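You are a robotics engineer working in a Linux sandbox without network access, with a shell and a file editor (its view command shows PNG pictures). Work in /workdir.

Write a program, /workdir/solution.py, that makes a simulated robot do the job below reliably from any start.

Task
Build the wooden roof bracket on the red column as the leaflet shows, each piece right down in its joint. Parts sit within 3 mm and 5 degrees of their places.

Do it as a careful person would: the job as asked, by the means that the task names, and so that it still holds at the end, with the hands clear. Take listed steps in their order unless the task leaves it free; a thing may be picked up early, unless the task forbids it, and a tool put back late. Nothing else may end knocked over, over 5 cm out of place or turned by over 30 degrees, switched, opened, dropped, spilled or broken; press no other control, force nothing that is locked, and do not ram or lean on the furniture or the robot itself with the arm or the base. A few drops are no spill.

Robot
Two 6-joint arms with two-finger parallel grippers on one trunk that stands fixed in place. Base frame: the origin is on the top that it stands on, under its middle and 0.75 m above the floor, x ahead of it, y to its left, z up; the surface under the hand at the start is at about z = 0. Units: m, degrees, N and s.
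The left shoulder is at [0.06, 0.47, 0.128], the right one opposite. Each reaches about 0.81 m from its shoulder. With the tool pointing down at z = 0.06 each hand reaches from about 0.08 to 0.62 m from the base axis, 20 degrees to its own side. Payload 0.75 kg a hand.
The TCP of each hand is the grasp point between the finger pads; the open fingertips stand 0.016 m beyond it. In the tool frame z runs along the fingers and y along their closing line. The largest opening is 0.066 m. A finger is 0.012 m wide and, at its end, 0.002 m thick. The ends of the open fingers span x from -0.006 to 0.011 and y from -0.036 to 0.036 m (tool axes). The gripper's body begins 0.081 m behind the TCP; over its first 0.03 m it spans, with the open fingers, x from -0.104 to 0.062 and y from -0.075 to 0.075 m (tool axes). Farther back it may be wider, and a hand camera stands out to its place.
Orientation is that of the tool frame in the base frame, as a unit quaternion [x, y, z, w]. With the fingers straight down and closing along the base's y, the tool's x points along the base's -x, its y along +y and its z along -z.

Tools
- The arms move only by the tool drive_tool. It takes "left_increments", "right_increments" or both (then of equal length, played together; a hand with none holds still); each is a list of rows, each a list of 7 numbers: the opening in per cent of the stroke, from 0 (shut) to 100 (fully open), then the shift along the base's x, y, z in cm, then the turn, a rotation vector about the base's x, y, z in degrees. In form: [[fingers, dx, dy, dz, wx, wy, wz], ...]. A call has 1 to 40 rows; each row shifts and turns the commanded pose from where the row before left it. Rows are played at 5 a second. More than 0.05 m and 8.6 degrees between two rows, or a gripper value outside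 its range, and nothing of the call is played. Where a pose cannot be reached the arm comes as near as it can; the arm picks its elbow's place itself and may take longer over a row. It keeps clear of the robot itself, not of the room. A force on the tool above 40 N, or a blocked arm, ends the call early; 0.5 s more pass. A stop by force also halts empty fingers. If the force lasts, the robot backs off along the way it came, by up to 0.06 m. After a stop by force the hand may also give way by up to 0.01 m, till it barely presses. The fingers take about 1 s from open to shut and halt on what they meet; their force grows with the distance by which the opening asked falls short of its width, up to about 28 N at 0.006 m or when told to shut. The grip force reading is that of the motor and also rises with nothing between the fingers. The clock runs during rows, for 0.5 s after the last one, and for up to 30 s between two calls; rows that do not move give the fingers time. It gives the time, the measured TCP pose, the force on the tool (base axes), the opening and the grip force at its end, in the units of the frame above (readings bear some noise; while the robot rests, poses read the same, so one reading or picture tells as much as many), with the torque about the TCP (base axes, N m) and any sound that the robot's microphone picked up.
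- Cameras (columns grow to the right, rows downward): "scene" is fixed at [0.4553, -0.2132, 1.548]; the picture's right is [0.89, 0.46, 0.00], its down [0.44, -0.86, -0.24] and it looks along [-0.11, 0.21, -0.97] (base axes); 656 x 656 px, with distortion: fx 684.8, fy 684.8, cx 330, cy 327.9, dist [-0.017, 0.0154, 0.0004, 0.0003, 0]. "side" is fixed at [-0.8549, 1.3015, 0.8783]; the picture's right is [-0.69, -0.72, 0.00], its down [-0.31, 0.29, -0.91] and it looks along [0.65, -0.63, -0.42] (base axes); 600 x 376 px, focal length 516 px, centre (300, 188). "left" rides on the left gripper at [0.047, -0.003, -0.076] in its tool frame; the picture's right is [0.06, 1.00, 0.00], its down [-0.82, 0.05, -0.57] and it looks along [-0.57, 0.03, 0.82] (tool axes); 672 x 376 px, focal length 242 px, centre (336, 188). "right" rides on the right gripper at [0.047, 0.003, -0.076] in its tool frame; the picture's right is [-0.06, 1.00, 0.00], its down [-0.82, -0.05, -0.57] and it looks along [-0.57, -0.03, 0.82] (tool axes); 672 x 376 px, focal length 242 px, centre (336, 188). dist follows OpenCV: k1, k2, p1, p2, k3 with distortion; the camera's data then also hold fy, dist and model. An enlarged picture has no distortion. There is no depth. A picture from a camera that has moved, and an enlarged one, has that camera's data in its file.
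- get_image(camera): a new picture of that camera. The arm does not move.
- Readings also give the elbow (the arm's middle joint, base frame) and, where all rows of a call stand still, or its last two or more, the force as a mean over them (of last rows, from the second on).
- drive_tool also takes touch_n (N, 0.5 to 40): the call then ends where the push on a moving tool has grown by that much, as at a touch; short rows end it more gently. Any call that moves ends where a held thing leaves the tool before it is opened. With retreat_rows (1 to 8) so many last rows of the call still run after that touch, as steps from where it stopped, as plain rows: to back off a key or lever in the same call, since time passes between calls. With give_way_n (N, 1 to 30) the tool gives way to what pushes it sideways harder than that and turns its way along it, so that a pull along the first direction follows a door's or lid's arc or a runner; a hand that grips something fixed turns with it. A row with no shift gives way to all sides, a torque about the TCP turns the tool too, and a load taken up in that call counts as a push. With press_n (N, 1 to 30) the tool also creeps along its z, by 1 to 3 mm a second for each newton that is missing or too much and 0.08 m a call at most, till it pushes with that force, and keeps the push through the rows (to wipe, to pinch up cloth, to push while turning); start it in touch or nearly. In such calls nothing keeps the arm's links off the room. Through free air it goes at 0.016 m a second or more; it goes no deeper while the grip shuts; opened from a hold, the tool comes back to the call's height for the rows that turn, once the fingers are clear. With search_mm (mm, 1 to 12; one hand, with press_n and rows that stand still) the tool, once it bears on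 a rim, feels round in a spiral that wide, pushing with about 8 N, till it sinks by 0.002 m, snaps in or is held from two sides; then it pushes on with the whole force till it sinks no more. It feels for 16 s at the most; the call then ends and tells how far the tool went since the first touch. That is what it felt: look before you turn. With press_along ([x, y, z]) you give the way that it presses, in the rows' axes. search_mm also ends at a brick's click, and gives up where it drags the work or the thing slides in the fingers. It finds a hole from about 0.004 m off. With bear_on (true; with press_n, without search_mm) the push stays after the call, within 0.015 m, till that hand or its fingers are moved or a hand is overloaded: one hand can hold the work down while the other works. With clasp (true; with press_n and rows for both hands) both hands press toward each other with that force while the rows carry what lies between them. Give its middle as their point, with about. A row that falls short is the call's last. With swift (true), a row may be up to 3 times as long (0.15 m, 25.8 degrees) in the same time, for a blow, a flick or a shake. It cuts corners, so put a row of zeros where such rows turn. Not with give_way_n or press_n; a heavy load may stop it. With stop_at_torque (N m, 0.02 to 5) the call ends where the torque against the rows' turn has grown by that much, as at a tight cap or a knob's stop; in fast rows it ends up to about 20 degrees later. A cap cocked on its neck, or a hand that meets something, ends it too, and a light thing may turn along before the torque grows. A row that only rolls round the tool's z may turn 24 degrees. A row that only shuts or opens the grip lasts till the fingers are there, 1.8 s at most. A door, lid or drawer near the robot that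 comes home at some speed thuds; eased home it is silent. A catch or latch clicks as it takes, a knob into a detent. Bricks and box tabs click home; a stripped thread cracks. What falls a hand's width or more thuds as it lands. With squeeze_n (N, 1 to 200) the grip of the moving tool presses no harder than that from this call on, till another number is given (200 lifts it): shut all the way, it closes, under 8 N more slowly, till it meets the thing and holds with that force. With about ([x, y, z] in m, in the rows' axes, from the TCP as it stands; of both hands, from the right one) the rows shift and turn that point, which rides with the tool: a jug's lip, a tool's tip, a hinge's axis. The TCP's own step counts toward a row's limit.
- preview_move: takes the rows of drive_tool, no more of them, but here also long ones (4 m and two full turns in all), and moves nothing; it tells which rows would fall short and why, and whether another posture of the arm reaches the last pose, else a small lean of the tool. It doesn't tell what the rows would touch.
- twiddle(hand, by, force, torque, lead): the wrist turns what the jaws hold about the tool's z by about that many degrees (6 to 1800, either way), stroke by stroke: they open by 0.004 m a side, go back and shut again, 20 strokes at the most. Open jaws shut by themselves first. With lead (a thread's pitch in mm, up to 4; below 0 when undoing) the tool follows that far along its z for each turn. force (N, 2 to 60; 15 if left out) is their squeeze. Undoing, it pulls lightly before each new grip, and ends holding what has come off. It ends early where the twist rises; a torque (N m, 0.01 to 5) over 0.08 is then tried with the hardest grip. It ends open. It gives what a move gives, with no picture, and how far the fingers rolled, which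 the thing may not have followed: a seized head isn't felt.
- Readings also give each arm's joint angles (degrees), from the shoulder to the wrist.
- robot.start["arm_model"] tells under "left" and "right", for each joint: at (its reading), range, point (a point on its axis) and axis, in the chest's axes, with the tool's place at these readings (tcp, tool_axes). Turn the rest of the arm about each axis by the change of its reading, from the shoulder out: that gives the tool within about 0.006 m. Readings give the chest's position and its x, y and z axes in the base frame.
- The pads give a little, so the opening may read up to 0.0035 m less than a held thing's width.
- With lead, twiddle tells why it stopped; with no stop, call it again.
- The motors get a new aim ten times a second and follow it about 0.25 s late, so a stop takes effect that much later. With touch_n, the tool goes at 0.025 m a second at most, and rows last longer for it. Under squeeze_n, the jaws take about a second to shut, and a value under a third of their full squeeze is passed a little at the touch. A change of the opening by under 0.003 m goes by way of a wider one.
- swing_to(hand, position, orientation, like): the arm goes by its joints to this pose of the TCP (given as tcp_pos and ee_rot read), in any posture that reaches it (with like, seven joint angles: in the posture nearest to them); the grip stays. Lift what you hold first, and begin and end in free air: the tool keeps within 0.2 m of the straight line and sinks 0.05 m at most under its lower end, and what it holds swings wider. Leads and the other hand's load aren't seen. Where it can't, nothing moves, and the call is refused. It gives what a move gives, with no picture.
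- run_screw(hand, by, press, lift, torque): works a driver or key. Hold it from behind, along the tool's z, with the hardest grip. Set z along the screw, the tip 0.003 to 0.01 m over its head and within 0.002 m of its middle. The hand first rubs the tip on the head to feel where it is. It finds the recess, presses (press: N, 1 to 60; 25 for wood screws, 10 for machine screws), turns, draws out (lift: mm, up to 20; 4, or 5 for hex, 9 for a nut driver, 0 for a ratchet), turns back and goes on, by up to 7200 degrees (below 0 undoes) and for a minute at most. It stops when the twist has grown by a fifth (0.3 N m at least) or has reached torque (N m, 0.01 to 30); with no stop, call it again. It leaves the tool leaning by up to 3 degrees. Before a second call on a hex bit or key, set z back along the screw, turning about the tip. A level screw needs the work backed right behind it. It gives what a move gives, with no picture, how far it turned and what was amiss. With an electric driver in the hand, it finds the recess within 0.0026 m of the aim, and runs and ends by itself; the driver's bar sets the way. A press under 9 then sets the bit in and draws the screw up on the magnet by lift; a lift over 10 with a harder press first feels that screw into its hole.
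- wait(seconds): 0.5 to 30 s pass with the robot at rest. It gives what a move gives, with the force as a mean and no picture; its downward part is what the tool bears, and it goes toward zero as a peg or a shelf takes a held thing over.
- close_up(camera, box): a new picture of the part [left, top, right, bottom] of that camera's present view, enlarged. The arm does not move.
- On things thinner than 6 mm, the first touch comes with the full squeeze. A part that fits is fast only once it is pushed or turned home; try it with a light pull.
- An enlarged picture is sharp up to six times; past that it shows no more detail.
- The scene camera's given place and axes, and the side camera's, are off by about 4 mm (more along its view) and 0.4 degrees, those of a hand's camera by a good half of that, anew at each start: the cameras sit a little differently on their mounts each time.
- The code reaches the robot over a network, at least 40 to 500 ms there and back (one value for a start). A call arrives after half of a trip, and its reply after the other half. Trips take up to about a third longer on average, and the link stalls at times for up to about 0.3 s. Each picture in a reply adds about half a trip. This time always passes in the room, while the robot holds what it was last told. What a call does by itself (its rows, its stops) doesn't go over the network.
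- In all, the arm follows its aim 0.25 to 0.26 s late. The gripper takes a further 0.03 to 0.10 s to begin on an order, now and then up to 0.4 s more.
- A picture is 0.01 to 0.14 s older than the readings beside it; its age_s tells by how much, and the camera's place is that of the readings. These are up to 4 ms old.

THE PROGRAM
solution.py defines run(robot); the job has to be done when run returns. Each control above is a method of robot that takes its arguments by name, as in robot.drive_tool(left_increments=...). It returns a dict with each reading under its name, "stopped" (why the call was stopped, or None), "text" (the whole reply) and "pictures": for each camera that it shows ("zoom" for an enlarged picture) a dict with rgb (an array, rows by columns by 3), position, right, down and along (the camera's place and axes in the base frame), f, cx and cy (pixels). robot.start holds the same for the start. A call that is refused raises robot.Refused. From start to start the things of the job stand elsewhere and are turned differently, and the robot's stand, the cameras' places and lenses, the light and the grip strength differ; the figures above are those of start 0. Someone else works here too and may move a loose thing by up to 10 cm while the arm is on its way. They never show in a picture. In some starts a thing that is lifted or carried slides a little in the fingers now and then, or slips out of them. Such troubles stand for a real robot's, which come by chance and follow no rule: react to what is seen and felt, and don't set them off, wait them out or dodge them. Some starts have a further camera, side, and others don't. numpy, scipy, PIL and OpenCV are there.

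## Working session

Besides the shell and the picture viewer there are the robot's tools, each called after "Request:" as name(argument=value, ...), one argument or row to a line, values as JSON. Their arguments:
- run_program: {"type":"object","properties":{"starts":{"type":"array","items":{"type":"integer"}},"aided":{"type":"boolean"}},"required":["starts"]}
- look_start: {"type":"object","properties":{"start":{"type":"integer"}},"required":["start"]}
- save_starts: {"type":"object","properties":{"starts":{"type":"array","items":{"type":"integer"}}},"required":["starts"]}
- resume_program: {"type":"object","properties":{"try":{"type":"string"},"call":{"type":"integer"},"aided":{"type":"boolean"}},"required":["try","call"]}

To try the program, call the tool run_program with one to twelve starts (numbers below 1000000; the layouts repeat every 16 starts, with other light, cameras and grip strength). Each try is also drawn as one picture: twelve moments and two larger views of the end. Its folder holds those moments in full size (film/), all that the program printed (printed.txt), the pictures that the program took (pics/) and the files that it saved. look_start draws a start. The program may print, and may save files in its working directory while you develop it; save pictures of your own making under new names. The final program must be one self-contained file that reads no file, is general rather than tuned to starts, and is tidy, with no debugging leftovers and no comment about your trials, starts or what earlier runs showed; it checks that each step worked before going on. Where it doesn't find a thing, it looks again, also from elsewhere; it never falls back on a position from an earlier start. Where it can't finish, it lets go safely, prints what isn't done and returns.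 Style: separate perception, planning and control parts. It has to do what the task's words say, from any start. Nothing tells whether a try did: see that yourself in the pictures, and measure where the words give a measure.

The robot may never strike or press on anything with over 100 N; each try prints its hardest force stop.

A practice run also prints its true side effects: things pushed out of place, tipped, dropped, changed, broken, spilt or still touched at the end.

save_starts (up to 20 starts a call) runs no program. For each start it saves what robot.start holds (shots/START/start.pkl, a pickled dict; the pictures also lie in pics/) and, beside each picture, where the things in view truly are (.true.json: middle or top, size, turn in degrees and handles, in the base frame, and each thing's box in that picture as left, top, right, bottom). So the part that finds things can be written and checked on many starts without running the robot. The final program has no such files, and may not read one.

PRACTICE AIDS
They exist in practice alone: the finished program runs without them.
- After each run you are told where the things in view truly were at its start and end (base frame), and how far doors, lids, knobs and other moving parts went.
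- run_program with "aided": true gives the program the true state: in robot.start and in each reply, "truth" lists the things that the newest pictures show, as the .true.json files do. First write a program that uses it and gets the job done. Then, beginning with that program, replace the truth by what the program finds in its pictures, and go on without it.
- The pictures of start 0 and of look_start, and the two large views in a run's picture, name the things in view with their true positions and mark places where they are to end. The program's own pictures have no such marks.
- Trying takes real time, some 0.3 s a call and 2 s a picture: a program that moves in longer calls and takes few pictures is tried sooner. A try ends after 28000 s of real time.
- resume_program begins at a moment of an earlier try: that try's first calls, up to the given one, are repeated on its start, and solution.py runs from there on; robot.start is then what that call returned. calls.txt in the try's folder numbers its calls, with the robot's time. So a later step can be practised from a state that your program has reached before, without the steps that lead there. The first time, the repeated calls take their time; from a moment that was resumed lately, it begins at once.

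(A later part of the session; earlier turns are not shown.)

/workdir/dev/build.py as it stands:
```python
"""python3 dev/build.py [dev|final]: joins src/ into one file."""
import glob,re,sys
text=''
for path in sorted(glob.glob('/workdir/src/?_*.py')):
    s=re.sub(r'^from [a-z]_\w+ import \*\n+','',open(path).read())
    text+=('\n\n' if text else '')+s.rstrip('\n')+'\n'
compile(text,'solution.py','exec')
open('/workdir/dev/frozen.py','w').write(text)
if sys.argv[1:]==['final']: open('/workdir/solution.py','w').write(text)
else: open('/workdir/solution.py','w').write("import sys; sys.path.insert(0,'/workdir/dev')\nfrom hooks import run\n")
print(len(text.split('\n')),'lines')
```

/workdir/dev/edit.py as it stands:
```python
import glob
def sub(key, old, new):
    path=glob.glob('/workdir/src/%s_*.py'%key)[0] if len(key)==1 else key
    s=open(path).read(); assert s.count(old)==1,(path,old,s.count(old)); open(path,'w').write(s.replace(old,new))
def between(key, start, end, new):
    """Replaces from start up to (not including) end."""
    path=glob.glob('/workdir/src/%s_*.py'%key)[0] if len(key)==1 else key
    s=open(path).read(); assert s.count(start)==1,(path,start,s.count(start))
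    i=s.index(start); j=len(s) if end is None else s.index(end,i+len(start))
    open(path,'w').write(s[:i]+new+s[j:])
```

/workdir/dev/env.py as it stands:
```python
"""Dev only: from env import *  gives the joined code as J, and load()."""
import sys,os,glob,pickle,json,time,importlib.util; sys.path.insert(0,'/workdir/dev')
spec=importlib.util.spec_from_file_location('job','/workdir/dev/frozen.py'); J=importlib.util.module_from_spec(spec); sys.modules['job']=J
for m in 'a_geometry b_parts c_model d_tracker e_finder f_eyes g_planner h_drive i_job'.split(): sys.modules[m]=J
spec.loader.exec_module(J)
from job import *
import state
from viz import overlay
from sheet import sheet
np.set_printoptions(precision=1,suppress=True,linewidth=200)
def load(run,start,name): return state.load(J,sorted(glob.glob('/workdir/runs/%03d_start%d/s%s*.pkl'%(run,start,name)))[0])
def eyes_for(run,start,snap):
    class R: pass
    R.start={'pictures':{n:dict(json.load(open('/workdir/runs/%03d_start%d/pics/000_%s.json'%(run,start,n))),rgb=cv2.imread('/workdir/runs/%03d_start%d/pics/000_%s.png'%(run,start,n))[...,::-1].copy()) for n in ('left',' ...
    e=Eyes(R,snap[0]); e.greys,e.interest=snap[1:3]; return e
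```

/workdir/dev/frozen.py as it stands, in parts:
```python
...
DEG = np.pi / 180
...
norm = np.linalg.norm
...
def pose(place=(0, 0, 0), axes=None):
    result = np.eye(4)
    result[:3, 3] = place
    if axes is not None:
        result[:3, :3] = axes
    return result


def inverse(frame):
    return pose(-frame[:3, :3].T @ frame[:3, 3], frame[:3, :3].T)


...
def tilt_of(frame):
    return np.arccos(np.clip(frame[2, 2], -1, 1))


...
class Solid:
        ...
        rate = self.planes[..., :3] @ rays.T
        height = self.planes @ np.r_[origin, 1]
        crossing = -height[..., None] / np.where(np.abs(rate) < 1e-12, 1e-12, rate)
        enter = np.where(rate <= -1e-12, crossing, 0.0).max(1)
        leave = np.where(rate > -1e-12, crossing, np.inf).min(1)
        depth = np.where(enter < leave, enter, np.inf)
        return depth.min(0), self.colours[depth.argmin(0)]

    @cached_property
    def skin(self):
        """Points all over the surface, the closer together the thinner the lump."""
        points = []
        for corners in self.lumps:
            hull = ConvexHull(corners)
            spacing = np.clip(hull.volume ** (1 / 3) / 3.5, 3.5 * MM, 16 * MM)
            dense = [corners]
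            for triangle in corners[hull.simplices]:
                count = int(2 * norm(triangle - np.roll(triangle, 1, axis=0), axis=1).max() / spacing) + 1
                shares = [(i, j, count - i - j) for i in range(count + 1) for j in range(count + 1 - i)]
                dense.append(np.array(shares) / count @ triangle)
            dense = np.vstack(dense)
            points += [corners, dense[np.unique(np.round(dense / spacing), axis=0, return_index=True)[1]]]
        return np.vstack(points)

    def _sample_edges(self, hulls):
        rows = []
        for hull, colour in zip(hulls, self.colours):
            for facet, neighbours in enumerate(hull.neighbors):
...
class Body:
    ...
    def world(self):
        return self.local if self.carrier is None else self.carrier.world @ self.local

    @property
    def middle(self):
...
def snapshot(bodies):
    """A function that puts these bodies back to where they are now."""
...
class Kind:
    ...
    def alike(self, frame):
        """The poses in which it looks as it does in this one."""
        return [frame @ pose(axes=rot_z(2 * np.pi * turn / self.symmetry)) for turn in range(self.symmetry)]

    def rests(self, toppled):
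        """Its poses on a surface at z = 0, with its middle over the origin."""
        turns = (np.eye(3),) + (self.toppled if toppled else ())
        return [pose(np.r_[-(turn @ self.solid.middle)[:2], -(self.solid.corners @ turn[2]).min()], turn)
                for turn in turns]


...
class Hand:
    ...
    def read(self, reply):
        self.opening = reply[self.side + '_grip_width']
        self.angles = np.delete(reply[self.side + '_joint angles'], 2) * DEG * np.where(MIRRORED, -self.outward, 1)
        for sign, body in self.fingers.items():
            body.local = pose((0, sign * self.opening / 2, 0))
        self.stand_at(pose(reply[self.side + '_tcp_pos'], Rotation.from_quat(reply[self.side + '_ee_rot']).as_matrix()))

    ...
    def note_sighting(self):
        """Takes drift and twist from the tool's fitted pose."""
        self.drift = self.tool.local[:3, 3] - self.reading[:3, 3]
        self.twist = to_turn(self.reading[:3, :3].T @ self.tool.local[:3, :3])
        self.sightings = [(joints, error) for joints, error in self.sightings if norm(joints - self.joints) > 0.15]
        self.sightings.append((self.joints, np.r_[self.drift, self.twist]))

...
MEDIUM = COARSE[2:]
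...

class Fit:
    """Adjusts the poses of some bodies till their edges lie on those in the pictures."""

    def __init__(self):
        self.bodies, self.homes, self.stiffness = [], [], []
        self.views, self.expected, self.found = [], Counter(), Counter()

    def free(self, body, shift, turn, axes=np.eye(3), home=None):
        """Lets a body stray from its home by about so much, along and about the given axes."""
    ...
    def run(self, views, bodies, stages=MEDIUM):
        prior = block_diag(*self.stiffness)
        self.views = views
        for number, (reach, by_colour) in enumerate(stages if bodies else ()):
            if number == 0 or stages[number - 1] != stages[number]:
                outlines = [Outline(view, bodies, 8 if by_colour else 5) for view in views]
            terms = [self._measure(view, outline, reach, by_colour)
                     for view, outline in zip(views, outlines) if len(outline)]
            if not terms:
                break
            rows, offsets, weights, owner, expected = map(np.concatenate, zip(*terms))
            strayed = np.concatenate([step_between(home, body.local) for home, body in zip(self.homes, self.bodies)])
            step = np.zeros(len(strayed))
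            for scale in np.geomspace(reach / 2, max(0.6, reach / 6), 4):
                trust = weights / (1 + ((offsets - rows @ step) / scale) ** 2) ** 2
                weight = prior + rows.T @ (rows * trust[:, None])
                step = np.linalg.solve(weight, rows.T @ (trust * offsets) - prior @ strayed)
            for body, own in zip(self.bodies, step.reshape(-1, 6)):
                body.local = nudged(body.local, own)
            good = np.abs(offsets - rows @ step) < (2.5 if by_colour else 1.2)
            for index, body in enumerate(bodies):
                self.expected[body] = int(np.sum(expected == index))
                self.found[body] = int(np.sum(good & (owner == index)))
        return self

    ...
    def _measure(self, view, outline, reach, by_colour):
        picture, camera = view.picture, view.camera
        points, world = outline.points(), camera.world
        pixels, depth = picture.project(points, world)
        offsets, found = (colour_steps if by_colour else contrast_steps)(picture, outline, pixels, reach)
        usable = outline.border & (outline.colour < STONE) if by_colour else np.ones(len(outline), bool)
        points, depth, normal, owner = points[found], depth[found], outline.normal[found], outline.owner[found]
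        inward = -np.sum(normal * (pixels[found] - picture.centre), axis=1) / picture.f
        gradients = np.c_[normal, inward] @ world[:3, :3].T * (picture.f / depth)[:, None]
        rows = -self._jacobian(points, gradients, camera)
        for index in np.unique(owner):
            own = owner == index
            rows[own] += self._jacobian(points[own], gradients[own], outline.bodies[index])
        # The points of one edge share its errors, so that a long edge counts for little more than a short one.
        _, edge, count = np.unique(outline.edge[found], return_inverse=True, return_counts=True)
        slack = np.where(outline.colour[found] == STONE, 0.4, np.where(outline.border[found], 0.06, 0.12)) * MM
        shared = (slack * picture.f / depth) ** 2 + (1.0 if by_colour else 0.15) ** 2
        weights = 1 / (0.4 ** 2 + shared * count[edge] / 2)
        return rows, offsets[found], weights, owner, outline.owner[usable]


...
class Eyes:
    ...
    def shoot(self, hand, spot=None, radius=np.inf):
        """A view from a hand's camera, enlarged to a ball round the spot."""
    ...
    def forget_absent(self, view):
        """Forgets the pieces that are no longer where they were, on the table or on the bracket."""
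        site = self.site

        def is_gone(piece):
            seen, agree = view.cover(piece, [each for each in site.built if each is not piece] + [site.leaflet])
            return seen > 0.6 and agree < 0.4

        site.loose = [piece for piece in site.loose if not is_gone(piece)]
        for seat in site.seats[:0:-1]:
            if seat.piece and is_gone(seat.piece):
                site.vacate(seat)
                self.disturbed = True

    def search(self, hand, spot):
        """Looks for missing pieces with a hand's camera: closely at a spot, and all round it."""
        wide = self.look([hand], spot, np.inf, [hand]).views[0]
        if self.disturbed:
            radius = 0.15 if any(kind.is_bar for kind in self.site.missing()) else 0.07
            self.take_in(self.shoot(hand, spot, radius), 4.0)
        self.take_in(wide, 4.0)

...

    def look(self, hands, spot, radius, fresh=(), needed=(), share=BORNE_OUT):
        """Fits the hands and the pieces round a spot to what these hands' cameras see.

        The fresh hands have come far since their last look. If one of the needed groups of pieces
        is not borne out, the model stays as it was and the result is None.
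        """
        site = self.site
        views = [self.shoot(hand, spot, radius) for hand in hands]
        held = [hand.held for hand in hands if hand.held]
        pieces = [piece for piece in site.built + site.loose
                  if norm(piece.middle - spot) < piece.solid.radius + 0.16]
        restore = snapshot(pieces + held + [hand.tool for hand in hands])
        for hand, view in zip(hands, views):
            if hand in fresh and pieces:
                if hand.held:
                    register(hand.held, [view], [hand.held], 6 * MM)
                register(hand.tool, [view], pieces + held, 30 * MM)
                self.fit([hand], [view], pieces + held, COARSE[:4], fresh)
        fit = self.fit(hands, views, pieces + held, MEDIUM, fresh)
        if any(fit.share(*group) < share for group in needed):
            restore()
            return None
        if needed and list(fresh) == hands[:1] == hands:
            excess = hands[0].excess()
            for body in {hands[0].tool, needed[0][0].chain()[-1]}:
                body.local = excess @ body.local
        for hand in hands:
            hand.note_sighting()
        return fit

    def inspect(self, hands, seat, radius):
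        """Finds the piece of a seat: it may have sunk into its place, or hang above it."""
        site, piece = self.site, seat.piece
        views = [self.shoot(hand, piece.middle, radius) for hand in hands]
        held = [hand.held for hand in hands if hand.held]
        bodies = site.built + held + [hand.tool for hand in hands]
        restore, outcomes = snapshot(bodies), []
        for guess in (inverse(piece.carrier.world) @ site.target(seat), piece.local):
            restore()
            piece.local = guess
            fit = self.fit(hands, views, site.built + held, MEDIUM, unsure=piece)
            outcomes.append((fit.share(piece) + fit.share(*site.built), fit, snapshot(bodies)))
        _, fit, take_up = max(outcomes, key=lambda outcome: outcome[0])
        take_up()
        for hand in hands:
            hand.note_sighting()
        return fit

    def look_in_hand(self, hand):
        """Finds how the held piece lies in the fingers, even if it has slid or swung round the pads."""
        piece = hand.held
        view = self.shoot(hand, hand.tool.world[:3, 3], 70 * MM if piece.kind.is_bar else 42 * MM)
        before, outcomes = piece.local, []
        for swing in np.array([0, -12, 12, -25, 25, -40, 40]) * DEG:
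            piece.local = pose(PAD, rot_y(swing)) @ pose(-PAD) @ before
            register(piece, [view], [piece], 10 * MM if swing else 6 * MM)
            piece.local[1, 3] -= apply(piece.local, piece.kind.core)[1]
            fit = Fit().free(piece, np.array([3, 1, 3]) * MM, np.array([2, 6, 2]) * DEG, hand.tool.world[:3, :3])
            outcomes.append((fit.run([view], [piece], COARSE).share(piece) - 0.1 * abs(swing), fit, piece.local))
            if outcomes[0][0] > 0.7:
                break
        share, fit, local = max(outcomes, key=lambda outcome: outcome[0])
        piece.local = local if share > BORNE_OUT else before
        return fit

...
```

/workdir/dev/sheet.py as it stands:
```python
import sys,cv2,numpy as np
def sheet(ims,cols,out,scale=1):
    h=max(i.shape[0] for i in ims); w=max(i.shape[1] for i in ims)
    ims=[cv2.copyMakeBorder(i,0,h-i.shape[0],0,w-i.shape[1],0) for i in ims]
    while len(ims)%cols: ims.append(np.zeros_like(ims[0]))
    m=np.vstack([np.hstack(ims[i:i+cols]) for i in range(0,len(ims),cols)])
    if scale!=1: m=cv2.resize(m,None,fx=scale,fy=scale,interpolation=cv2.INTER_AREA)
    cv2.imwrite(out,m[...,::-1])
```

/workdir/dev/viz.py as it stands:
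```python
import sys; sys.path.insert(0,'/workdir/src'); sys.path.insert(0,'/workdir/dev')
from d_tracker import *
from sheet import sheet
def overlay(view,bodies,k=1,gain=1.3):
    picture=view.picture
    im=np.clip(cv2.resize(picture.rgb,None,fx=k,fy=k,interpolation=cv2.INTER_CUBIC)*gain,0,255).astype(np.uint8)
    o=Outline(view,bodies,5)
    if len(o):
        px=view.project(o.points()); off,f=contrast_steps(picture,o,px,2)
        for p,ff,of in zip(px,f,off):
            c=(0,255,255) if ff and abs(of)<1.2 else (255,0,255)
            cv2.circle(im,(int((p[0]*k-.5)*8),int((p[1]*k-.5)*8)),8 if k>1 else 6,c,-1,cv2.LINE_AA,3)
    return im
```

```bash
cd /workdir/dev; cat > /tmp/e.py <<'E'
import sys; sys.path.insert(0,'/workdir/dev')
from edit import *
sub('b','''    def rests(self, toppled):
''','''    @cached_property
    def turnovers(self):
        """The turns about its core after which it fills about the same room, but lies in another way."""
        turns = [np.eye(3)]
        for turn in Rotation.create_group('O').as_matrix():
            same = any(np.allclose(alike[:3, :3], other) for alike in self.alike(pose(axes=turn)) for other in turns)
            if not same and (turn[0, 0] > 0.9 or not self.is_bar):
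                turns.append(turn)
        return [pose(self.core, turn) @ pose(-self.core) for turn in turns[1:]]

    def rests(self, toppled):
''')
sub('d',"""        self.views, self.expected, self.found = [], Counter(), Counter()
""","""        self.views, self.expected, self.found, self.evidence = [], Counter(), Counter(), Counter()
""")
sub('d',"""            rows, offsets, weights, owner, expected = map(np.concatenate, zip(*terms))
""","""            rows, offsets, weights, found, sought = map(np.concatenate, zip(*terms))
""")
between('d',"""            good = np.abs(offsets - rows @ step)""","""        return self

    def share""","""            found = found[np.abs(offsets - rows @ step) < (2.5 if by_colour else 1.2)]
            for index, body in enumerate(bodies):
                hits, trials = (marks[marks[:, 0] == index, 1] for marks in (found, sought))
                self.found[body], self.expected[body] = len(hits), len(trials)
                self.evidence[body] = 2 * hits.sum() - trials.sum()
""")
sub('d',"""        return rows, offsets[found], weights, owner, outline.owner[usable]
""","""        marks = np.c_[outline.owner, np.bincount(outline.edge)[outline.edge] ** -POWER]
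        return rows, offsets[found], weights, marks[found], marks[usable]
""")
sub('d',"class Fit:","POWER = 0.5\n\n\nclass Fit:")
between('f','    def inspect(self','    def look_in_hand','''    def inspect(self, hands, piece, radius, guesses):
        """Fits a piece from each of these poses, and keeps the outcome that explains most edges."""
        site = self.site
        views = [self.shoot(hand, piece.middle, radius) for hand in hands]
        pieces = self.near(piece.middle) + [hand.held for hand in hands if hand.held]
        bodies = pieces + [hand.tool for hand in hands]
        restore, outcomes = snapshot(bodies), []
        for guess in guesses:
            restore()
            piece.local = guess if piece.carrier is None else inverse(piece.carrier.world) @ guess
            fit = self.fit(hands, views, pieces, MEDIUM, unsure=piece)
            outcomes.append((sum(fit.evidence.values()), fit, snapshot(bodies)))
        self.outcomes = outcomes
        _, fit, take_up = max(outcomes, key=lambda outcome: outcome[0])
        take_up()
        for hand in hands:
            hand.note_sighting()
        return fit

''')
sub('f','''        pieces = [piece for piece in site.built + site.loose
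                  if norm(piece.middle - spot) < piece.solid.radius + 0.16]
''','''        pieces = self.near(spot)
''')
sub('f','''        site = self.site
        views = [self.shoot(hand, spot, radius) for hand in hands]
''','''        views = [self.shoot(hand, spot, radius) for hand in hands]
''')
sub('f','''    def look(self, hands''','''    def near(self, spot):
        pieces = self.site.built + self.site.loose
        return [piece for piece in pieces if norm(piece.middle - spot) < piece.solid.radius + 0.16]

    def look(self, hands''')
E
python3 /tmp/e.py; python3 build.py; cat > tturn.py <<'E'
from env import *
import re,random
J.POWER=float(sys.argv[1]); random.seed(1)
cases=[]
for d in sorted(glob.glob('/workdir/runs/036_start*')+glob.glob('/workdir/runs/034_start*')):
    L=open(d+'/log.txt').read().split('\n'); T=pickle.load(open(d+'/truth.pkl','rb'))
    for i,l in enumerate(L):
        if ' PICK ' in l and 'none' not in l:
            nx=[m for m in L[i+1:i+4] if re.search(r' v\d+ F ',m)]
            if nx and 'FAILED' not in nx[0]: cases.append((d,int(nx[0].split()[0][1:]),l.split()[2],np.array([float(x) for x in re.search(r'\[(.*?)\]',l).group(1).split()])/1000,T))
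random.shuffle(cases)
for d,c,side,mid,T in cases[int(sys.argv[2]):int(sys.argv[3])]:
    snap=state.load(J,d+'/s%04d_shot%s.pkl'%(c,side[0])); site=snap[0]; view=snap[4]
    e=Eyes.__new__(Eyes); e.site=site; e.shoot=lambda *a:view
    hand=site.hands[side=='right']; p=min(site.loose,key=lambda p:norm(p.middle-mid))
    tr=[t for cc,x in T if cc<=c for t in x if t['name']==p.kind.name and norm(np.array(t['centre'])-p.middle)<.03]
    e.look([hand],p.middle,1,[hand],[[p]],.5); t0=tilt_of(p.world)/DEG
    t=time.time(); e.inspect([hand],p,1,[p.world]+[p.world@x for x in p.kind.turnovers])
    ev=np.array([o[1].evidence[p] for o in e.outcomes]); al=np.array([o[0] for o in e.outcomes])
    print(d[-3:],c,p.kind.name,'tilt %.0f true %s new %.0f'%(t0,tr[-1]['tilt'] if tr else '?',tilt_of(p.world)/DEG),'own %.0f margin %.0f / %.0f'%(ev[0],ev[0]-ev[1:].max(),al[0]-al[1:].max()),'share %.2f/%.2f'%(e.outcomes[0][1].share(p),max(o[1].share(p) for o in e.outcomes[1:])),'%.1fs'%(time.time()-t),flush=True)
E
(python3 tturn.py 0.5 0 45 > /tmp/a.txt &  python3 tturn.py 0.5 45 90 > /tmp/b.txt; wait); cat /tmp/a.txt /tmp/b.txt | sort -k3,4 | cut -c1-120
```

```text
2498 lines
515 561 blue beam tilt 0 true 0 new 0 own 25 margin 11 / 11 share 0.97/0.81 0.1s
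515 611 blue beam tilt 81 true 90 new 83 own 45 margin 28 / 28 share 0.93/0.80 0.2s
516 954 blue beam tilt 0 true 0 new 2 own 25 margin 13 / 13 share 0.97/0.80 0.1s
514 468 green beam tilt 0 true 0 new 1 own 25 margin 2 / 2 share 0.91/0.95 0.2s
515 527 green beam tilt 0 true 0 new 1 own 54 margin 30 / 31 share 0.98/0.93 0.5s
517 776 green beam tilt 0 true 0 new 179 own 24 margin -0 / -0 share 0.88/0.96 0.1s
718 482 green beam tilt 0 true 0 new 1 own 36 margin 12 / 12 share 0.97/0.93 0.2s
512 77 large block tilt 0 true 0 new 0 own 78 margin 92 / 92 share 0.83/0.32 0.1s
514 16 large block tilt 0 true 0 new 0 own 108 margin 114 / 111 share 0.95/0.35 0.2s
518 51 large block tilt 179 true 180 new 179 own 48 margin 66 / 67 share 0.95/0.28 0.2s
705 14 large block tilt 0 true 0 new 0 own 95 margin 111 / 111 share 0.91/0.30 0.1s
711 19 large block tilt 0 true 0 new 0 own 104 margin 112 / 110 share 0.94/0.34 1.2s
713 16 large block tilt 0 true 0 new 1 own 92 margin 106 / 106 share 0.91/0.33 0.3s
718 14 large block tilt 0 true 0 new 0 own 106 margin 123 / 123 share 0.93/0.42 0.1s
513 345 long blue arm tilt 0 true 0 new 179 own 28 margin -5 / -5 share 0.93/0.85 0.1s
514 273 long blue arm tilt 0 true 0 new 0 own 37 margin 13 / 14 share 0.87/0.78 0.1s
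515 295 long blue arm tilt 0 true 0 new 0 own 32 margin 18 / 18 share 0.95/0.77 0.1s
711 360 long blue arm tilt 0 true ? new 1 own 19 margin 5 / 4 share 0.88/0.75 0.1s
711 533 long blue arm tilt 0 true ? new 178 own 15 margin -2 / -2 share 0.87/0.79 0.2s
512 454 long green arm tilt 0 true 0 new 1 own 44 margin 16 / 16 share 0.95/0.95 0.2s
512 697 long green arm tilt 1 true 180 new 179 own 3 margin -22 / -20 share 0.72/0.93 0.8s
513 296 long green arm tilt 0 true 0 new 1 own 36 margin 9 / 10 share 0.90/0.92 0.1s
514 244 long green arm tilt 0 true 0 new 1 own 60 margin 17 / 17 share 0.94/0.94 0.2s
713 486 long green arm tilt 0 true 0 new 1 own 35 margin 8 / 7 share 0.83/0.90 0.3s
713 646 long green arm tilt 4 true 4 new 2 own 16 margin -7 / 7 share 0.78/0.88 0.4s
713 680 long green arm tilt 4 true 4 new 4 own 31 margin 8 / 8 share 0.89/0.90 0.8s
713 799 long green arm tilt 4 true 4 new 4 own 39 margin 8 / 0 share 0.84/0.88 0.5s
512 223 short blue arm tilt 89 true 90 new 89 own 57 margin 48 / 47 share 0.94/0.58 0.3s
515 87 short blue arm tilt 1 true 0 new 2 own 42 margin 17 / 18 share 0.88/0.74 0.3s
518 149 short blue arm tilt 0 true 0 new 1 own 48 margin 28 / 26 share 0.92/0.70 0.4s
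518 173 short blue arm tilt 95 true 96 new 95 own 54 margin 42 / 42 share 0.88/0.61 0.3s
705 521 short blue arm tilt 6 true 6 new 179 own 20 margin 3 / -10 share 0.66/0.64 0.6s
705 574 short blue arm tilt 35 true 35 new 35 own 50 margin 29 / 31 share 0.92/0.70 0.8s
705 94 short blue arm tilt 0 true 0 new 1 own 50 margin 21 / 20 share 0.91/0.77 0.2s
711 74 short blue arm tilt 0 true 0 new 0 own 44 margin 22 / 25 share 0.90/0.70 0.2s
512 108 short green arm tilt 0 true 0 new 1 own 54 margin 25 / 27 share 0.91/0.85 0.2s
515 53 short green arm tilt 0 true 0 new 1 own 52 margin 22 / 18 share 0.89/0.88 0.2s
516 160 short green arm tilt 19 true 18 new 19 own 68 margin 27 / 30 share 0.88/0.87 0.1s
516 98 short green arm tilt 0 true 0 new 0 own 51 margin 24 / 24 share 0.89/0.83 0.1s
718 43 short green arm tilt 0 true 0 new 0 own 59 margin 31 / 31 share 0.91/0.84 0.1s
512 324 small block tilt 0 true 0 new 0 own 44 margin 31 / 30 share 0.95/0.67 0.7s
512 363 small block tilt 0 true 0 new 0 own 45 margin 38 / 38 share 0.95/0.52 0.3s
512 421 small block tilt 0 true 0 new 0 own 47 margin 43 / 43 share 0.96/0.50 0.5s
512 730 small block tilt 0 true 0 new 0 own 34 margin 31 / 31 share 0.82/0.49 0.1s
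513 120 small block tilt 0 true 0 new 0 own 39 margin 24 / 24 share 0.88/0.63 0.6s
513 150 small block tilt 0 true 0 new 1 own 40 margin 28 / 30 share 0.93/0.59 0.8s
513 197 small block tilt 0 true 0 new 0 own 32 margin 26 / 27 share 0.79/0.46 0.8s
513 227 small block tilt 0 true 0 new 0 own 48 margin 40 / 41 share 0.96/0.56 0.3s
513 259 small block tilt 0 true 0 new 0 own 45 margin 36 / 37 share 0.98/0.60 0.2s
513 392 small block tilt 0 true 0 new 0 own 43 margin 32 / 32 share 0.97/0.62 0.2s
513 445 small block tilt 0 true 0 new 0 own 45 margin 43 / 43 share 0.94/0.49 0.2s
513 477 small block tilt 0 true 0 new 0 own 50 margin 43 / 43 share 0.97/0.48 0.2s
513 501 small block tilt 0 true 0 new 0 own 47 margin 36 / 36 share 0.96/0.58 0.1s
513 555 small block tilt 0 true 0 new 0 own 44 margin 43 / 43 share 0.91/0.47 2.3s
514 131 small block tilt 0 true 0 new 1 own 41 margin 17 / 17 share 0.96/0.73 0.7s
514 160 small block tilt 0 true 0 new 0 own 44 margin 31 / 32 share 0.95/0.61 0.5s
514 195 small block tilt 0 true 0 new 0 own 41 margin 31 / 31 share 0.91/0.57 0.1s
514 314 small block tilt 0 true 0 new 0 own 43 margin 29 / 30 share 0.93/0.61 0.3s
514 345 small block tilt 0 true 0 new 0 own 46 margin 29 / 29 share 0.96/0.65 0.4s
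514 373 small block tilt 0 true 0 new 1 own 33 margin 17 / 16 share 0.96/0.65 0.2s
514 408 small block tilt 0 true 0 new 0 own 38 margin 22 / 22 share 0.89/0.73 0.3s
515 119 small block tilt 0 true 0 new 0 own 39 margin 27 / 26 share 0.91/0.58 0.6s
515 159 small block tilt 0 true 0 new 0 own 43 margin 38 / 38 share 0.91/0.53 0.4s
515 444 small block tilt 67 true 67 new 67 own 43 margin 26 / 26 share 0.96/0.69 0.3s
515 481 small block tilt 0 true 0 new 0 own 40 margin 33 / 33 share 0.84/0.48 0.2s
516 1331 small block tilt 0 true 0 new 1 own 37 margin 32 / 30 share 0.83/0.47 1.7s
516 1359 small block tilt 63 true 67 new 63 own 30 margin 25 / 25 share 0.86/0.54 0.9s
516 1427 small block tilt 68 true 67 new 68 own 41 margin 36 / 39 share 0.86/0.54 1.1s
516 341 small block tilt 0 true 0 new 0 own 43 margin 28 / 28 share 0.95/0.67 0.2s
516 39 small block tilt 0 true 0 new 1 own 26 margin 12 / 14 share 0.95/0.73 0.4s
516 422 small block tilt 0 true 0 new 0 own 36 margin 30 / 30 share 0.84/0.57 0.1s
516 741 small block tilt 0 true 0 new 0 own 48 margin 38 / 38 share 0.97/0.57 0.4s
516 799 small block tilt 66 true 67 new 66 own 34 margin 12 / 12 share 0.91/0.82 0.1s
517 242 small block tilt 0 true 0 new 0 own 41 margin 36 / 36 share 0.90/0.48 0.3s
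517 330 small block tilt 0 true 0 new 0 own 34 margin 30 / 30 share 0.81/0.50 0.1s
517 486 small block tilt 0 true 0 new 1 own 30 margin 20 / 2 share 0.92/0.59 0.8s
517 600 small block tilt 0 true 0 new 0 own 38 margin 35 / 37 share 0.85/0.49 0.6s
517 696 small block tilt 0 true 0 new 0 own 45 margin 38 / 38 share 0.93/0.53 0.1s
517 733 small block tilt 172 true 23 new 14 own 6 margin -8 / -8 share 0.54/0.69 0.5s
705 447 small block tilt 0 true 0 new 1 own 45 margin 32 / 32 share 0.97/0.66 0.8s
705 639 small block tilt 0 true 0 new 3 own 35 margin 24 / 22 share 0.88/0.62 0.5s
705 863 small block tilt 68 true 67 new 68 own 37 margin 29 / 19 share 0.86/0.59 0.6s
711 107 small block tilt 0 true 0 new 1 own 40 margin 32 / 31 share 0.90/0.62 0.8s
711 155 small block tilt 0 true 0 new 0 own 31 margin 14 / 14 share 0.86/0.65 0.3s
711 180 small block tilt 0 true 0 new 0 own 45 margin 39 / 39 share 0.93/0.51 0.4s
711 642 small block tilt 0 true 0 new 0 own 43 margin 35 / 35 share 0.95/0.57 0.4s
713 247 small block tilt 0 true 0 new 0 own 34 margin 21 / 21 share 0.81/0.61 0.8s
713 940 small block tilt 0 true 0 new 1 own 42 margin 41 / 39 share 0.91/0.48 0.7s
718 189 small block tilt 0 true 0 new 0 own 44 margin 35 / 38 share 0.91/0.54 0.5s
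718 453 small block tilt 0 true 0 new 0 own 37 margin 27 / 27 share 0.97/0.63 0.1s
```

```bash
cd /workdir; ls; wc -l src/*; cat src/i_job.py
```

```text
dev
pics
runs
shots
solution.py
src
start0
      0 src/__pycache__
    233 src/a_geometry.py
    157 src/b_parts.py
    297 src/c_model.py
    285 src/d_tracker.py
    253 src/e_finder.py
    236 src/f_eyes.py
    482 src/g_planner.py
    179 src/h_drive.py
    375 src/i_job.py
   2497 total
from h_drive import *

# =============================================================================================
# Control: the job
# =============================================================================================

ROUGHLY = tolerances((2.0, 2.0, 3.0), (3, 4, 3))
FOR_GRASP = tolerances((1.5, 2.0, 1.3), (2.5, 4, 3))
FOR_BLOCK = tolerances((0.5, 0.5, 1.5), (1.2, 1.2, 1.5))
FOR_BAR = tolerances((0.55, 0.5, 1.5), (1.2, 0.7, 0.4))
CENTRED = tolerances((1.0, 1.3, 4.0), (5, 5, 0.7))
SEATED = tolerances((2.0, 2.0, 1.2), (3.5, 3.5, 5))
SAME_HOLD = tolerances((9, 9, 9), (10, 10, 10))
HOVER = 3 * MM       # how far above a joint a piece is lined up
ENGAGED = 3.5 * MM   # how far it then goes in before the next look
LET_GO = 1.5 * MM    # how far above its place it is let go, so that the hand does not bear on the bracket
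PATIENCE = 60        # steps without progress after which the job is given up; a setback counts as three


class Insertion:
    """Brings a held piece down into its joint, watched by the hands' cameras."""

    def __init__(self, eyes, drive, hands, seat):
        self.eyes, self.drive, self.hands, self.seat = eyes, drive, hands, seat
        self.site, self.hand, self.piece = eyes.site, drive.hand, drive.hand.held
        self.radius = 70 * MM if seat.kind.is_bar else 45 * MM
        self.tolerance = FOR_BAR if seat.kind.is_bar else FOR_BLOCK
        self.aim_off, self.hold = np.array([seat.lead, 0.0, 0.0]), self.piece.local

    @property
    def target(self):
        return self.site.target(self.seat)

    @property
    def height(self):
        return apply(inverse(self.target), self.piece.world[:3, 3])[2]

    def posture(self, gate, height):
        """The posture, so far above a gate, from which the shoulder alone lowers the piece through it."""
        entering = shifted(self.target @ pose(self.aim_off), (gate - MM) * UP) @ inverse(self.piece.local)
        return swung_up(self.hand, self.hand.joints_for(entering), height + MM)

    def look(self, fresh=()):
        """Updates the model, with a wider search if need be; False if piece or bracket are not made out."""
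        needed = [self.site.built, [self.piece]]
        spot = self.target[:3, 3] + 12 * MM * UP
        fit = self.eyes.look(self.hands, spot, self.radius + 35 * MM * bool(fresh), fresh, needed)
        if not fit or fit.share(self.piece) < CLEARLY:
            self.eyes.look_in_hand(self.hand)
            fit = self.eyes.look(self.hands, spot, self.radius + 60 * MM, self.hands, needed)
        if np.any(np.abs(step_between(self.hold, self.piece.local)) > SAME_HOLD):
            raise Setback(f'the {self.piece.kind.name} has shifted in the fingers')
        return bool(fit)

    def line_up(self, gate):
        for tried in range(7):
            goal = self.hand.tool_at(self.posture(gate, HOVER)) @ self.piece.local
            error = self.drive.misfit(self.piece, goal, self.tolerance, on_arc=True)[0]
            if self.drive.within(error, 1.3 + 0.12 * tried):
                return True
            settled = self.drive.settle(self.piece, goal, self.tolerance, on_arc=True)
            if not self.look() or (tried > 2 and not settled):
                break
        return False

    def enter(self):
        """Takes the piece through its gates; False if it is caught at one."""
        gates = self.seat.gates
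        for gate, level in zip(gates, [below + HOVER for below in gates[1:]] + [gates[-1] - ENGAGED]):
            if not self.line_up(gate):
                return False
            self.drive.sink(self.piece, self.target[2, 3] + level, 7 * MM)
            if not self.look() or self.height > gate - 1.6 * MM:
                return False
        return True

    def centre(self):
        """Lets a bar draw the bracket, within the play of its joints, square and centred over the column."""
        for _ in range(3):
            goal = self.site.column.world @ self.seat.nominal @ pose(3 * MM * UP)
            if self.seat.kind.colour == GREEN:  # its notch has to stay in line with the slots for the blue bar
                goal = goal @ pose(step_between(goal, self.target)[:3] * [1, 0, 0])
            if self.drive.within(self.drive.misfit(self.piece, goal, CENTRED)[0]):
                break
            self.drive.settle(self.piece, goal, 1.2 * FOR_BAR, tries=5)
            if not self.look():
                break

    def finish(self):
        """Lowers the piece the rest of the way."""
        if self.seat.kind.is_bar:
            self.drive.sink(self.piece, self.target[2, 3] + 3.5 * MM)
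            self.centre()
        self.drive.sink(self.piece, self.target[2, 3] + LET_GO)


class Job:
    def __init__(self, robot):
        self.site = Site(robot.start)
        self.eyes = Eyes(robot, self.site)
        self.drives = {hand: Drive(robot, hand) for hand in self.site.hands}
        self.random = np.random.default_rng(0)

    def build(self):
        site = self.site
        for hand in site.hands:
            self.eyes.calibrate(hand, *self.eyes.fingers_view(hand))
        self.eyes.suspect()
        most, effort = 0, 0
        while site.empty and effort < PATIENCE:
            effort += 1 if self.attempt(self.advance) else 3
            if len(site.built) > most:
                most, effort = len(site.built), 0
        self.stand_clear()
        if site.empty:
            print('Not in place:', ', '.join(seat.kind.name for seat in site.empty))
        else:
            print('The bracket is built.')

    def attempt(self, step, *arguments):
        """Runs a step; after a setback the hands back off and the model is put right."""
        try:
            step(*arguments)
            return True
        except Setback as setback:
            print(f'Setback: {setback}.')
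        for hand in self.site.hands:
            hand.setbacks += 1
            with suppress(Setback):
                self.back_off(hand)
        return False

    def advance(self):
        """Does the next thing that the state of the work calls for."""
        site, seat = self.site, self.site.empty[0]
        hand = next((hand for hand in site.hands if hand.held), None)
        if site.lacking() or (self.eyes.due and site.missing()):
            self.take_stock()
            if site.lacking():
                self.eyes.start_afresh()
                raise Setback(f'no {site.lacking().name} is in sight')
        elif not hand:
            self.pick(plan_pick(site))
        elif hand.held.kind is seat.kind and hand.setbacks % 3 < 2 and (plan := plan_delivery(site, hand, seat)):
            self.fit_in(hand, seat, plan)
        else:
            self.pass_on(hand)

    def stand_clear(self):
        for hand in self.site.hands * 3:
            if hand.held:
                self.attempt(self.pass_on, hand)
        for hand in self.site.hands:
            self.attempt(self.rest, hand)

    # Getting about

    def travel(self, hand, goal, make_way=True):
        """Takes a hand to a posture; the other one makes way if it has to."""
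        path = plan_path(self.site, hand, goal)
        if path is None and make_way:
            with suppress(Setback):
                self.rest(self.site.other(hand))
            path = plan_path(self.site, hand, goal)
        path = path or plan_path(self.site, hand, goal, thorough=True)
        if path is None:
            hand.failures.append(goal)
            raise Setback(f'the {hand.side} hand finds no way')
        self.drives[hand].follow(path[1:])
        hand.recall(goal)

    def rest(self, hand, heading=15 * DEG):
        goal = drawn_in(hand, hand.outward * heading)
        if norm(goal - hand.joints) > 5 * DEG:
            self.travel(hand, goal, make_way=False)

    def back_off(self, hand):
        """Notes a piece that has slipped out, and lifts a hand that is close to something."""
        site, drive = self.site, self.drives[hand]
        if hand.held and hand.opening < 8 * MM:
            self.eyes.lose(hand.give_up(), fallen=True)
        if not hand.held and drive.opening == 0:
            drive.grip(min(hand.opening + 14 * MM, STROKE))
        if site.column and Obstacles(site, hand).room(hand.joints, 10 * MM) < 10 * MM:
            drive.follow([lifted(hand, hand.joints, 30 * MM)], 0.01)

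    def take_stock(self):
        """Looks for what is missing: first with the scene camera, then with the hands' own."""
        site, self.eyes.due = self.site, False
        for hand in site.hands:
            with suppress(Setback):
                self.rest(hand, 100 * DEG)
        self.eyes.survey()
        for _ in range(16):
            if not site.missing() or self.eyes.interest.sum() * CELL ** 2 < (15 * MM) ** 2:
                break
            spot, options = plan_search(site, self.eyes.interest, self.eyes.searched)
            hand, joints, camera = options[0] if options else (None, None, spot)
            self.eyes.searched.append((spot, camera))
            if hand:
                self.drives[hand].opening = STROKE
                self.travel(hand, joints)
                self.eyes.search(hand, spot)

    # Taking and putting down

    def grasp(self, plan, on_table=True):
        """Closes a hand on a piece that lies about, or that the other hand holds out."""
        site, hand, piece = self.site, plan.hand, plan.piece
        drive, hold = self.drives[hand], inverse(piece.world) @ plan.frame @ plan.hold
        radius = np.inf if piece.kind.is_bar else 0.08
        near = PAD[2] - between_fingers(piece.kind, hold)[:, 2].min() + 12 * MM

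        def tool(back=0.0):
            return standing_off(piece.world @ hold, back)

        def fail(reason):
            hand.failures.append(hand.joints)
            raise Setback(reason)

        def look(size, fresh, share):
            if not self.eyes.look([hand], tool()[:3, 3], size, fresh, [[piece]], share):
                if on_table:
                    self.eyes.lose(piece)
                    self.eyes.search(hand, piece.middle)
                fail(f'the {piece.kind.name} is not where it was')

        drive.opening = plan.manner.opening(piece.kind, hold)
        self.travel(hand, hand.joints_for(tool(STANDOFF if on_table else WIDE_STANDOFF)), make_way=on_table)
        look(radius, [hand], 0.5)
        drive.follow([hand.joints_for(tool(near))], 0.015)
        look(0.7 * radius, (), 0.55)
        if Obstacles(site, hand, [piece], give=plan.manner.give).room(hand.joints_for(tool()), 0.0) < -2 * MM:
            fail(f'there is no room for the fingers beside the {piece.kind.name}')
        drive.settle(hand.tool, tool(near), ROUGHLY if plan.manner is EASY else FOR_GRASP, tries=6)
        drive.follow([hand.joints_for(tool(MM))], 0.004)
        short = -step_between(tool(), hand.tool.world)[2]
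        on_rim = np.clip(21 * MM - apply(hold, PAD)[2], 0, 8 * MM)  # how much higher the fingers still get a hold
        goal = tool(min(short, on_rim) if short > 4 * MM else 0.0)
        drive.settle(hand.tool, goal, FOR_GRASP, tries=4)
        if not drive.within(drive.misfit(hand.tool, goal, FOR_GRASP)[0], 2.5):
            fail(f'the fingers do not get down beside the {piece.kind.name}')
        drive.grip(0.0)
        width = 2 * piece.kind.core[2] if abs(hold[2, 1]) > 0.7 else piece.kind.width
        if abs(hand.opening - width) > 4 * MM:
            self.eyes.lose(piece)
            fail(f'the {piece.kind.name} was missed')
        site.loose.remove(piece)
        hand.take(piece)
        hand.setbacks = 0

    def pick(self, plan):
        if not plan:
            self.eyes.suspect()
            raise Setback(f'no {self.site.empty[0].kind.name} can be reached')
        hand = plan.hand
        self.grasp(plan)
        way_up = [lifted(hand, hand.joints, 25 * MM), hand.joints_for(standing_off(hand.tool.world))]
        self.drives[hand].follow(way_up, 0.015)
        self.eyes.look_in_hand(hand)

    def pass_on(self, hand):
        """Gets rid of a piece that cannot go to its seat as it is held."""
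        site, piece, hold = self.site, hand.held, inverse(hand.held.local)
        seat = site.seat_for(piece.kind)
        if plan := plan_relay(site, hand, piece, hold, seat):
            self.put_down(hand, plan)
        elif hand.setbacks < 4 and (plan := plan_hand_over(site, hand, piece.kind, hold)):
            self.hand_over(hand, plan)
        elif plan := plan_lay_aside(site, hand, piece, hold, seat):
            self.put_down(hand, plan)
        else:
            raise Setback(f'there is no room to put the {piece.kind.name} down')

    def hand_over(self, giver, plan):
        site, piece = self.site, giver.held
        self.travel(giver, giver.joints_for(plan.frame @ inverse(piece.local)))
        self.eyes.look_in_hand(giver)
        held = piece.local
        site.loose.append(giver.give_up())
        plan.piece, plan.frame = piece, piece.world
        try:
            self.grasp(plan, on_table=False)
        except Setback:
            site.loose = [each for each in site.loose if each is not piece]
            piece.local = giver.tool.world @ held
            giver.take(piece)
            self.let_go(plan.hand, self.drives[plan.hand].opening or plan.hand.opening + NARROW.spare)
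            raise
        self.let_go(giver, giver.opening + NARROW.spare)
        self.eyes.look_in_hand(plan.hand)

    def let_go(self, hand, opening):
        """Opens a hand and draws it back."""
        self.drives[hand].grip(min(opening, STROKE))
        self.drives[hand].follow([hand.joints_for(standing_off(hand.tool.world))], 0.015)

    def put_down(self, hand, plan):
        site, drive, piece = self.site, self.drives[hand], hand.held
        self.travel(hand, hand.joints_for(shifted(plan.frame @ plan.hold, 45 * MM * UP)))
        self.eyes.look([hand], plan.frame[:3, 3], np.inf, [hand], [[piece]])
        drive.follow([hand.joints_for(shifted(plan.frame, 10 * MM * UP) @ inverse(piece.local))], 0.015)
        drive.sink(piece, plan.frame[2, 3] - 10 * MM, 4 * MM)
        site.loose.append(hand.give_up())
        piece.local = shifted(plan.frame, (piece.world - plan.frame)[:3, 3] * [1, 1, 0])
        piece.local = site.resting(piece)
        self.let_go(hand, hand.opening + EASY.spare)

    # Fitting a piece into the bracket

    def fit_in(self, hand, seat, plan):
        site, drive, piece = self.site, self.drives[hand], hand.held
        turn = min(piece.kind.alike(np.eye(4)), key=lambda each: norm(site.target(seat) @ each - plan.frame))
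        piece.local = piece.local @ inverse(turn)
        insertion = Insertion(self.eyes, drive, [hand], seat)
        self.travel(hand, insertion.posture(seat.gates[0], 35 * MM))
        if not insertion.look([hand]):
            hand.failures.append(hand.joints)
            self.eyes.lose_bracket()
            drive.rise(50 * MM)
            raise Setback('the bracket is not where it was')
        if not plan_delivery(site, hand, seat) or hand.kinematics.leeway(insertion.posture(0.0, 0.0)) < -2 * DEG:
            raise Setback(f'the {piece.kind.name} has shifted in the fingers')
        watchers = self.post_watcher(hand, seat)
        insertion.hands += watchers
        for tried in range(3):
            drive.follow([insertion.posture(seat.gates[0], 11 * MM)], 0.01)
            if insertion.look(() if tried else watchers) and insertion.enter():
                break
            insertion.aim_off[:2] = self.random.normal((seat.lead, 0), 0.3 * MM)
        else:
            hand.failures.append(hand.joints)
            drive.rise(25 * MM)
            self.check_neighbours(insertion.hands, self.eyes.look(insertion.hands, insertion.target[:3, 3], 0.12))
            raise Setback(f'the {piece.kind.name} does not go into its joint')
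        insertion.finish()
        seat.piece = hand.give_up()
        piece.hand_to(seat.carrier.piece)
        drive.grip(min(piece.kind.width + EASY.spare, STROKE))
        drive.rise(45 * MM)
        self.check_neighbours(insertion.hands, self.check_seated(insertion.hands, seat))

    def check_neighbours(self, hands, fit):
        """Looks closely at each piece that lies on top and did not show as it should in this fit."""
        for seat in self.site.uppermost():
            if fit.expected[seat.piece] > 25 and fit.share(seat.piece) < BORNE_OUT:
                self.check_seated(hands, seat)

    def check_seated(self, hands, seat):
        """Makes sure that a piece is down in its joint, and gives the fit that shows it."""
        site, piece = self.site, seat.piece
        for wider in (1.0, 1.6):
            fit = self.eyes.inspect(hands, seat, wider * (85 * MM if piece.kind.is_bar else 60 * MM))
            found = fit.share(piece) > BORNE_OUT
            if found and np.all(np.abs(step_between(site.target(seat), piece.world)) < SEATED):
                return fit
        site.loose += site.vacate(seat)
        if not found:
            self.eyes.lose(piece, fallen=True)
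        raise Setback(f'the {piece.kind.name} is not down in its joint')

    def post_watcher(self, holder, seat):
        """Brings the other hand to where it sees the joint from the side, if it can get there."""
        watcher = self.site.other(holder)
        self.drives[watcher].opening = STROKE
        for joints in plan_watch(self.site, holder, seat)[:4]:
            if path := plan_path(self.site, watcher, joints):
                self.drives[watcher].follow(path[1:])
                watcher.recall(joints)
                return [watcher]
        return []


def run(robot):
    Job(robot).build()wc: src/__pycache__: Is a directory
```

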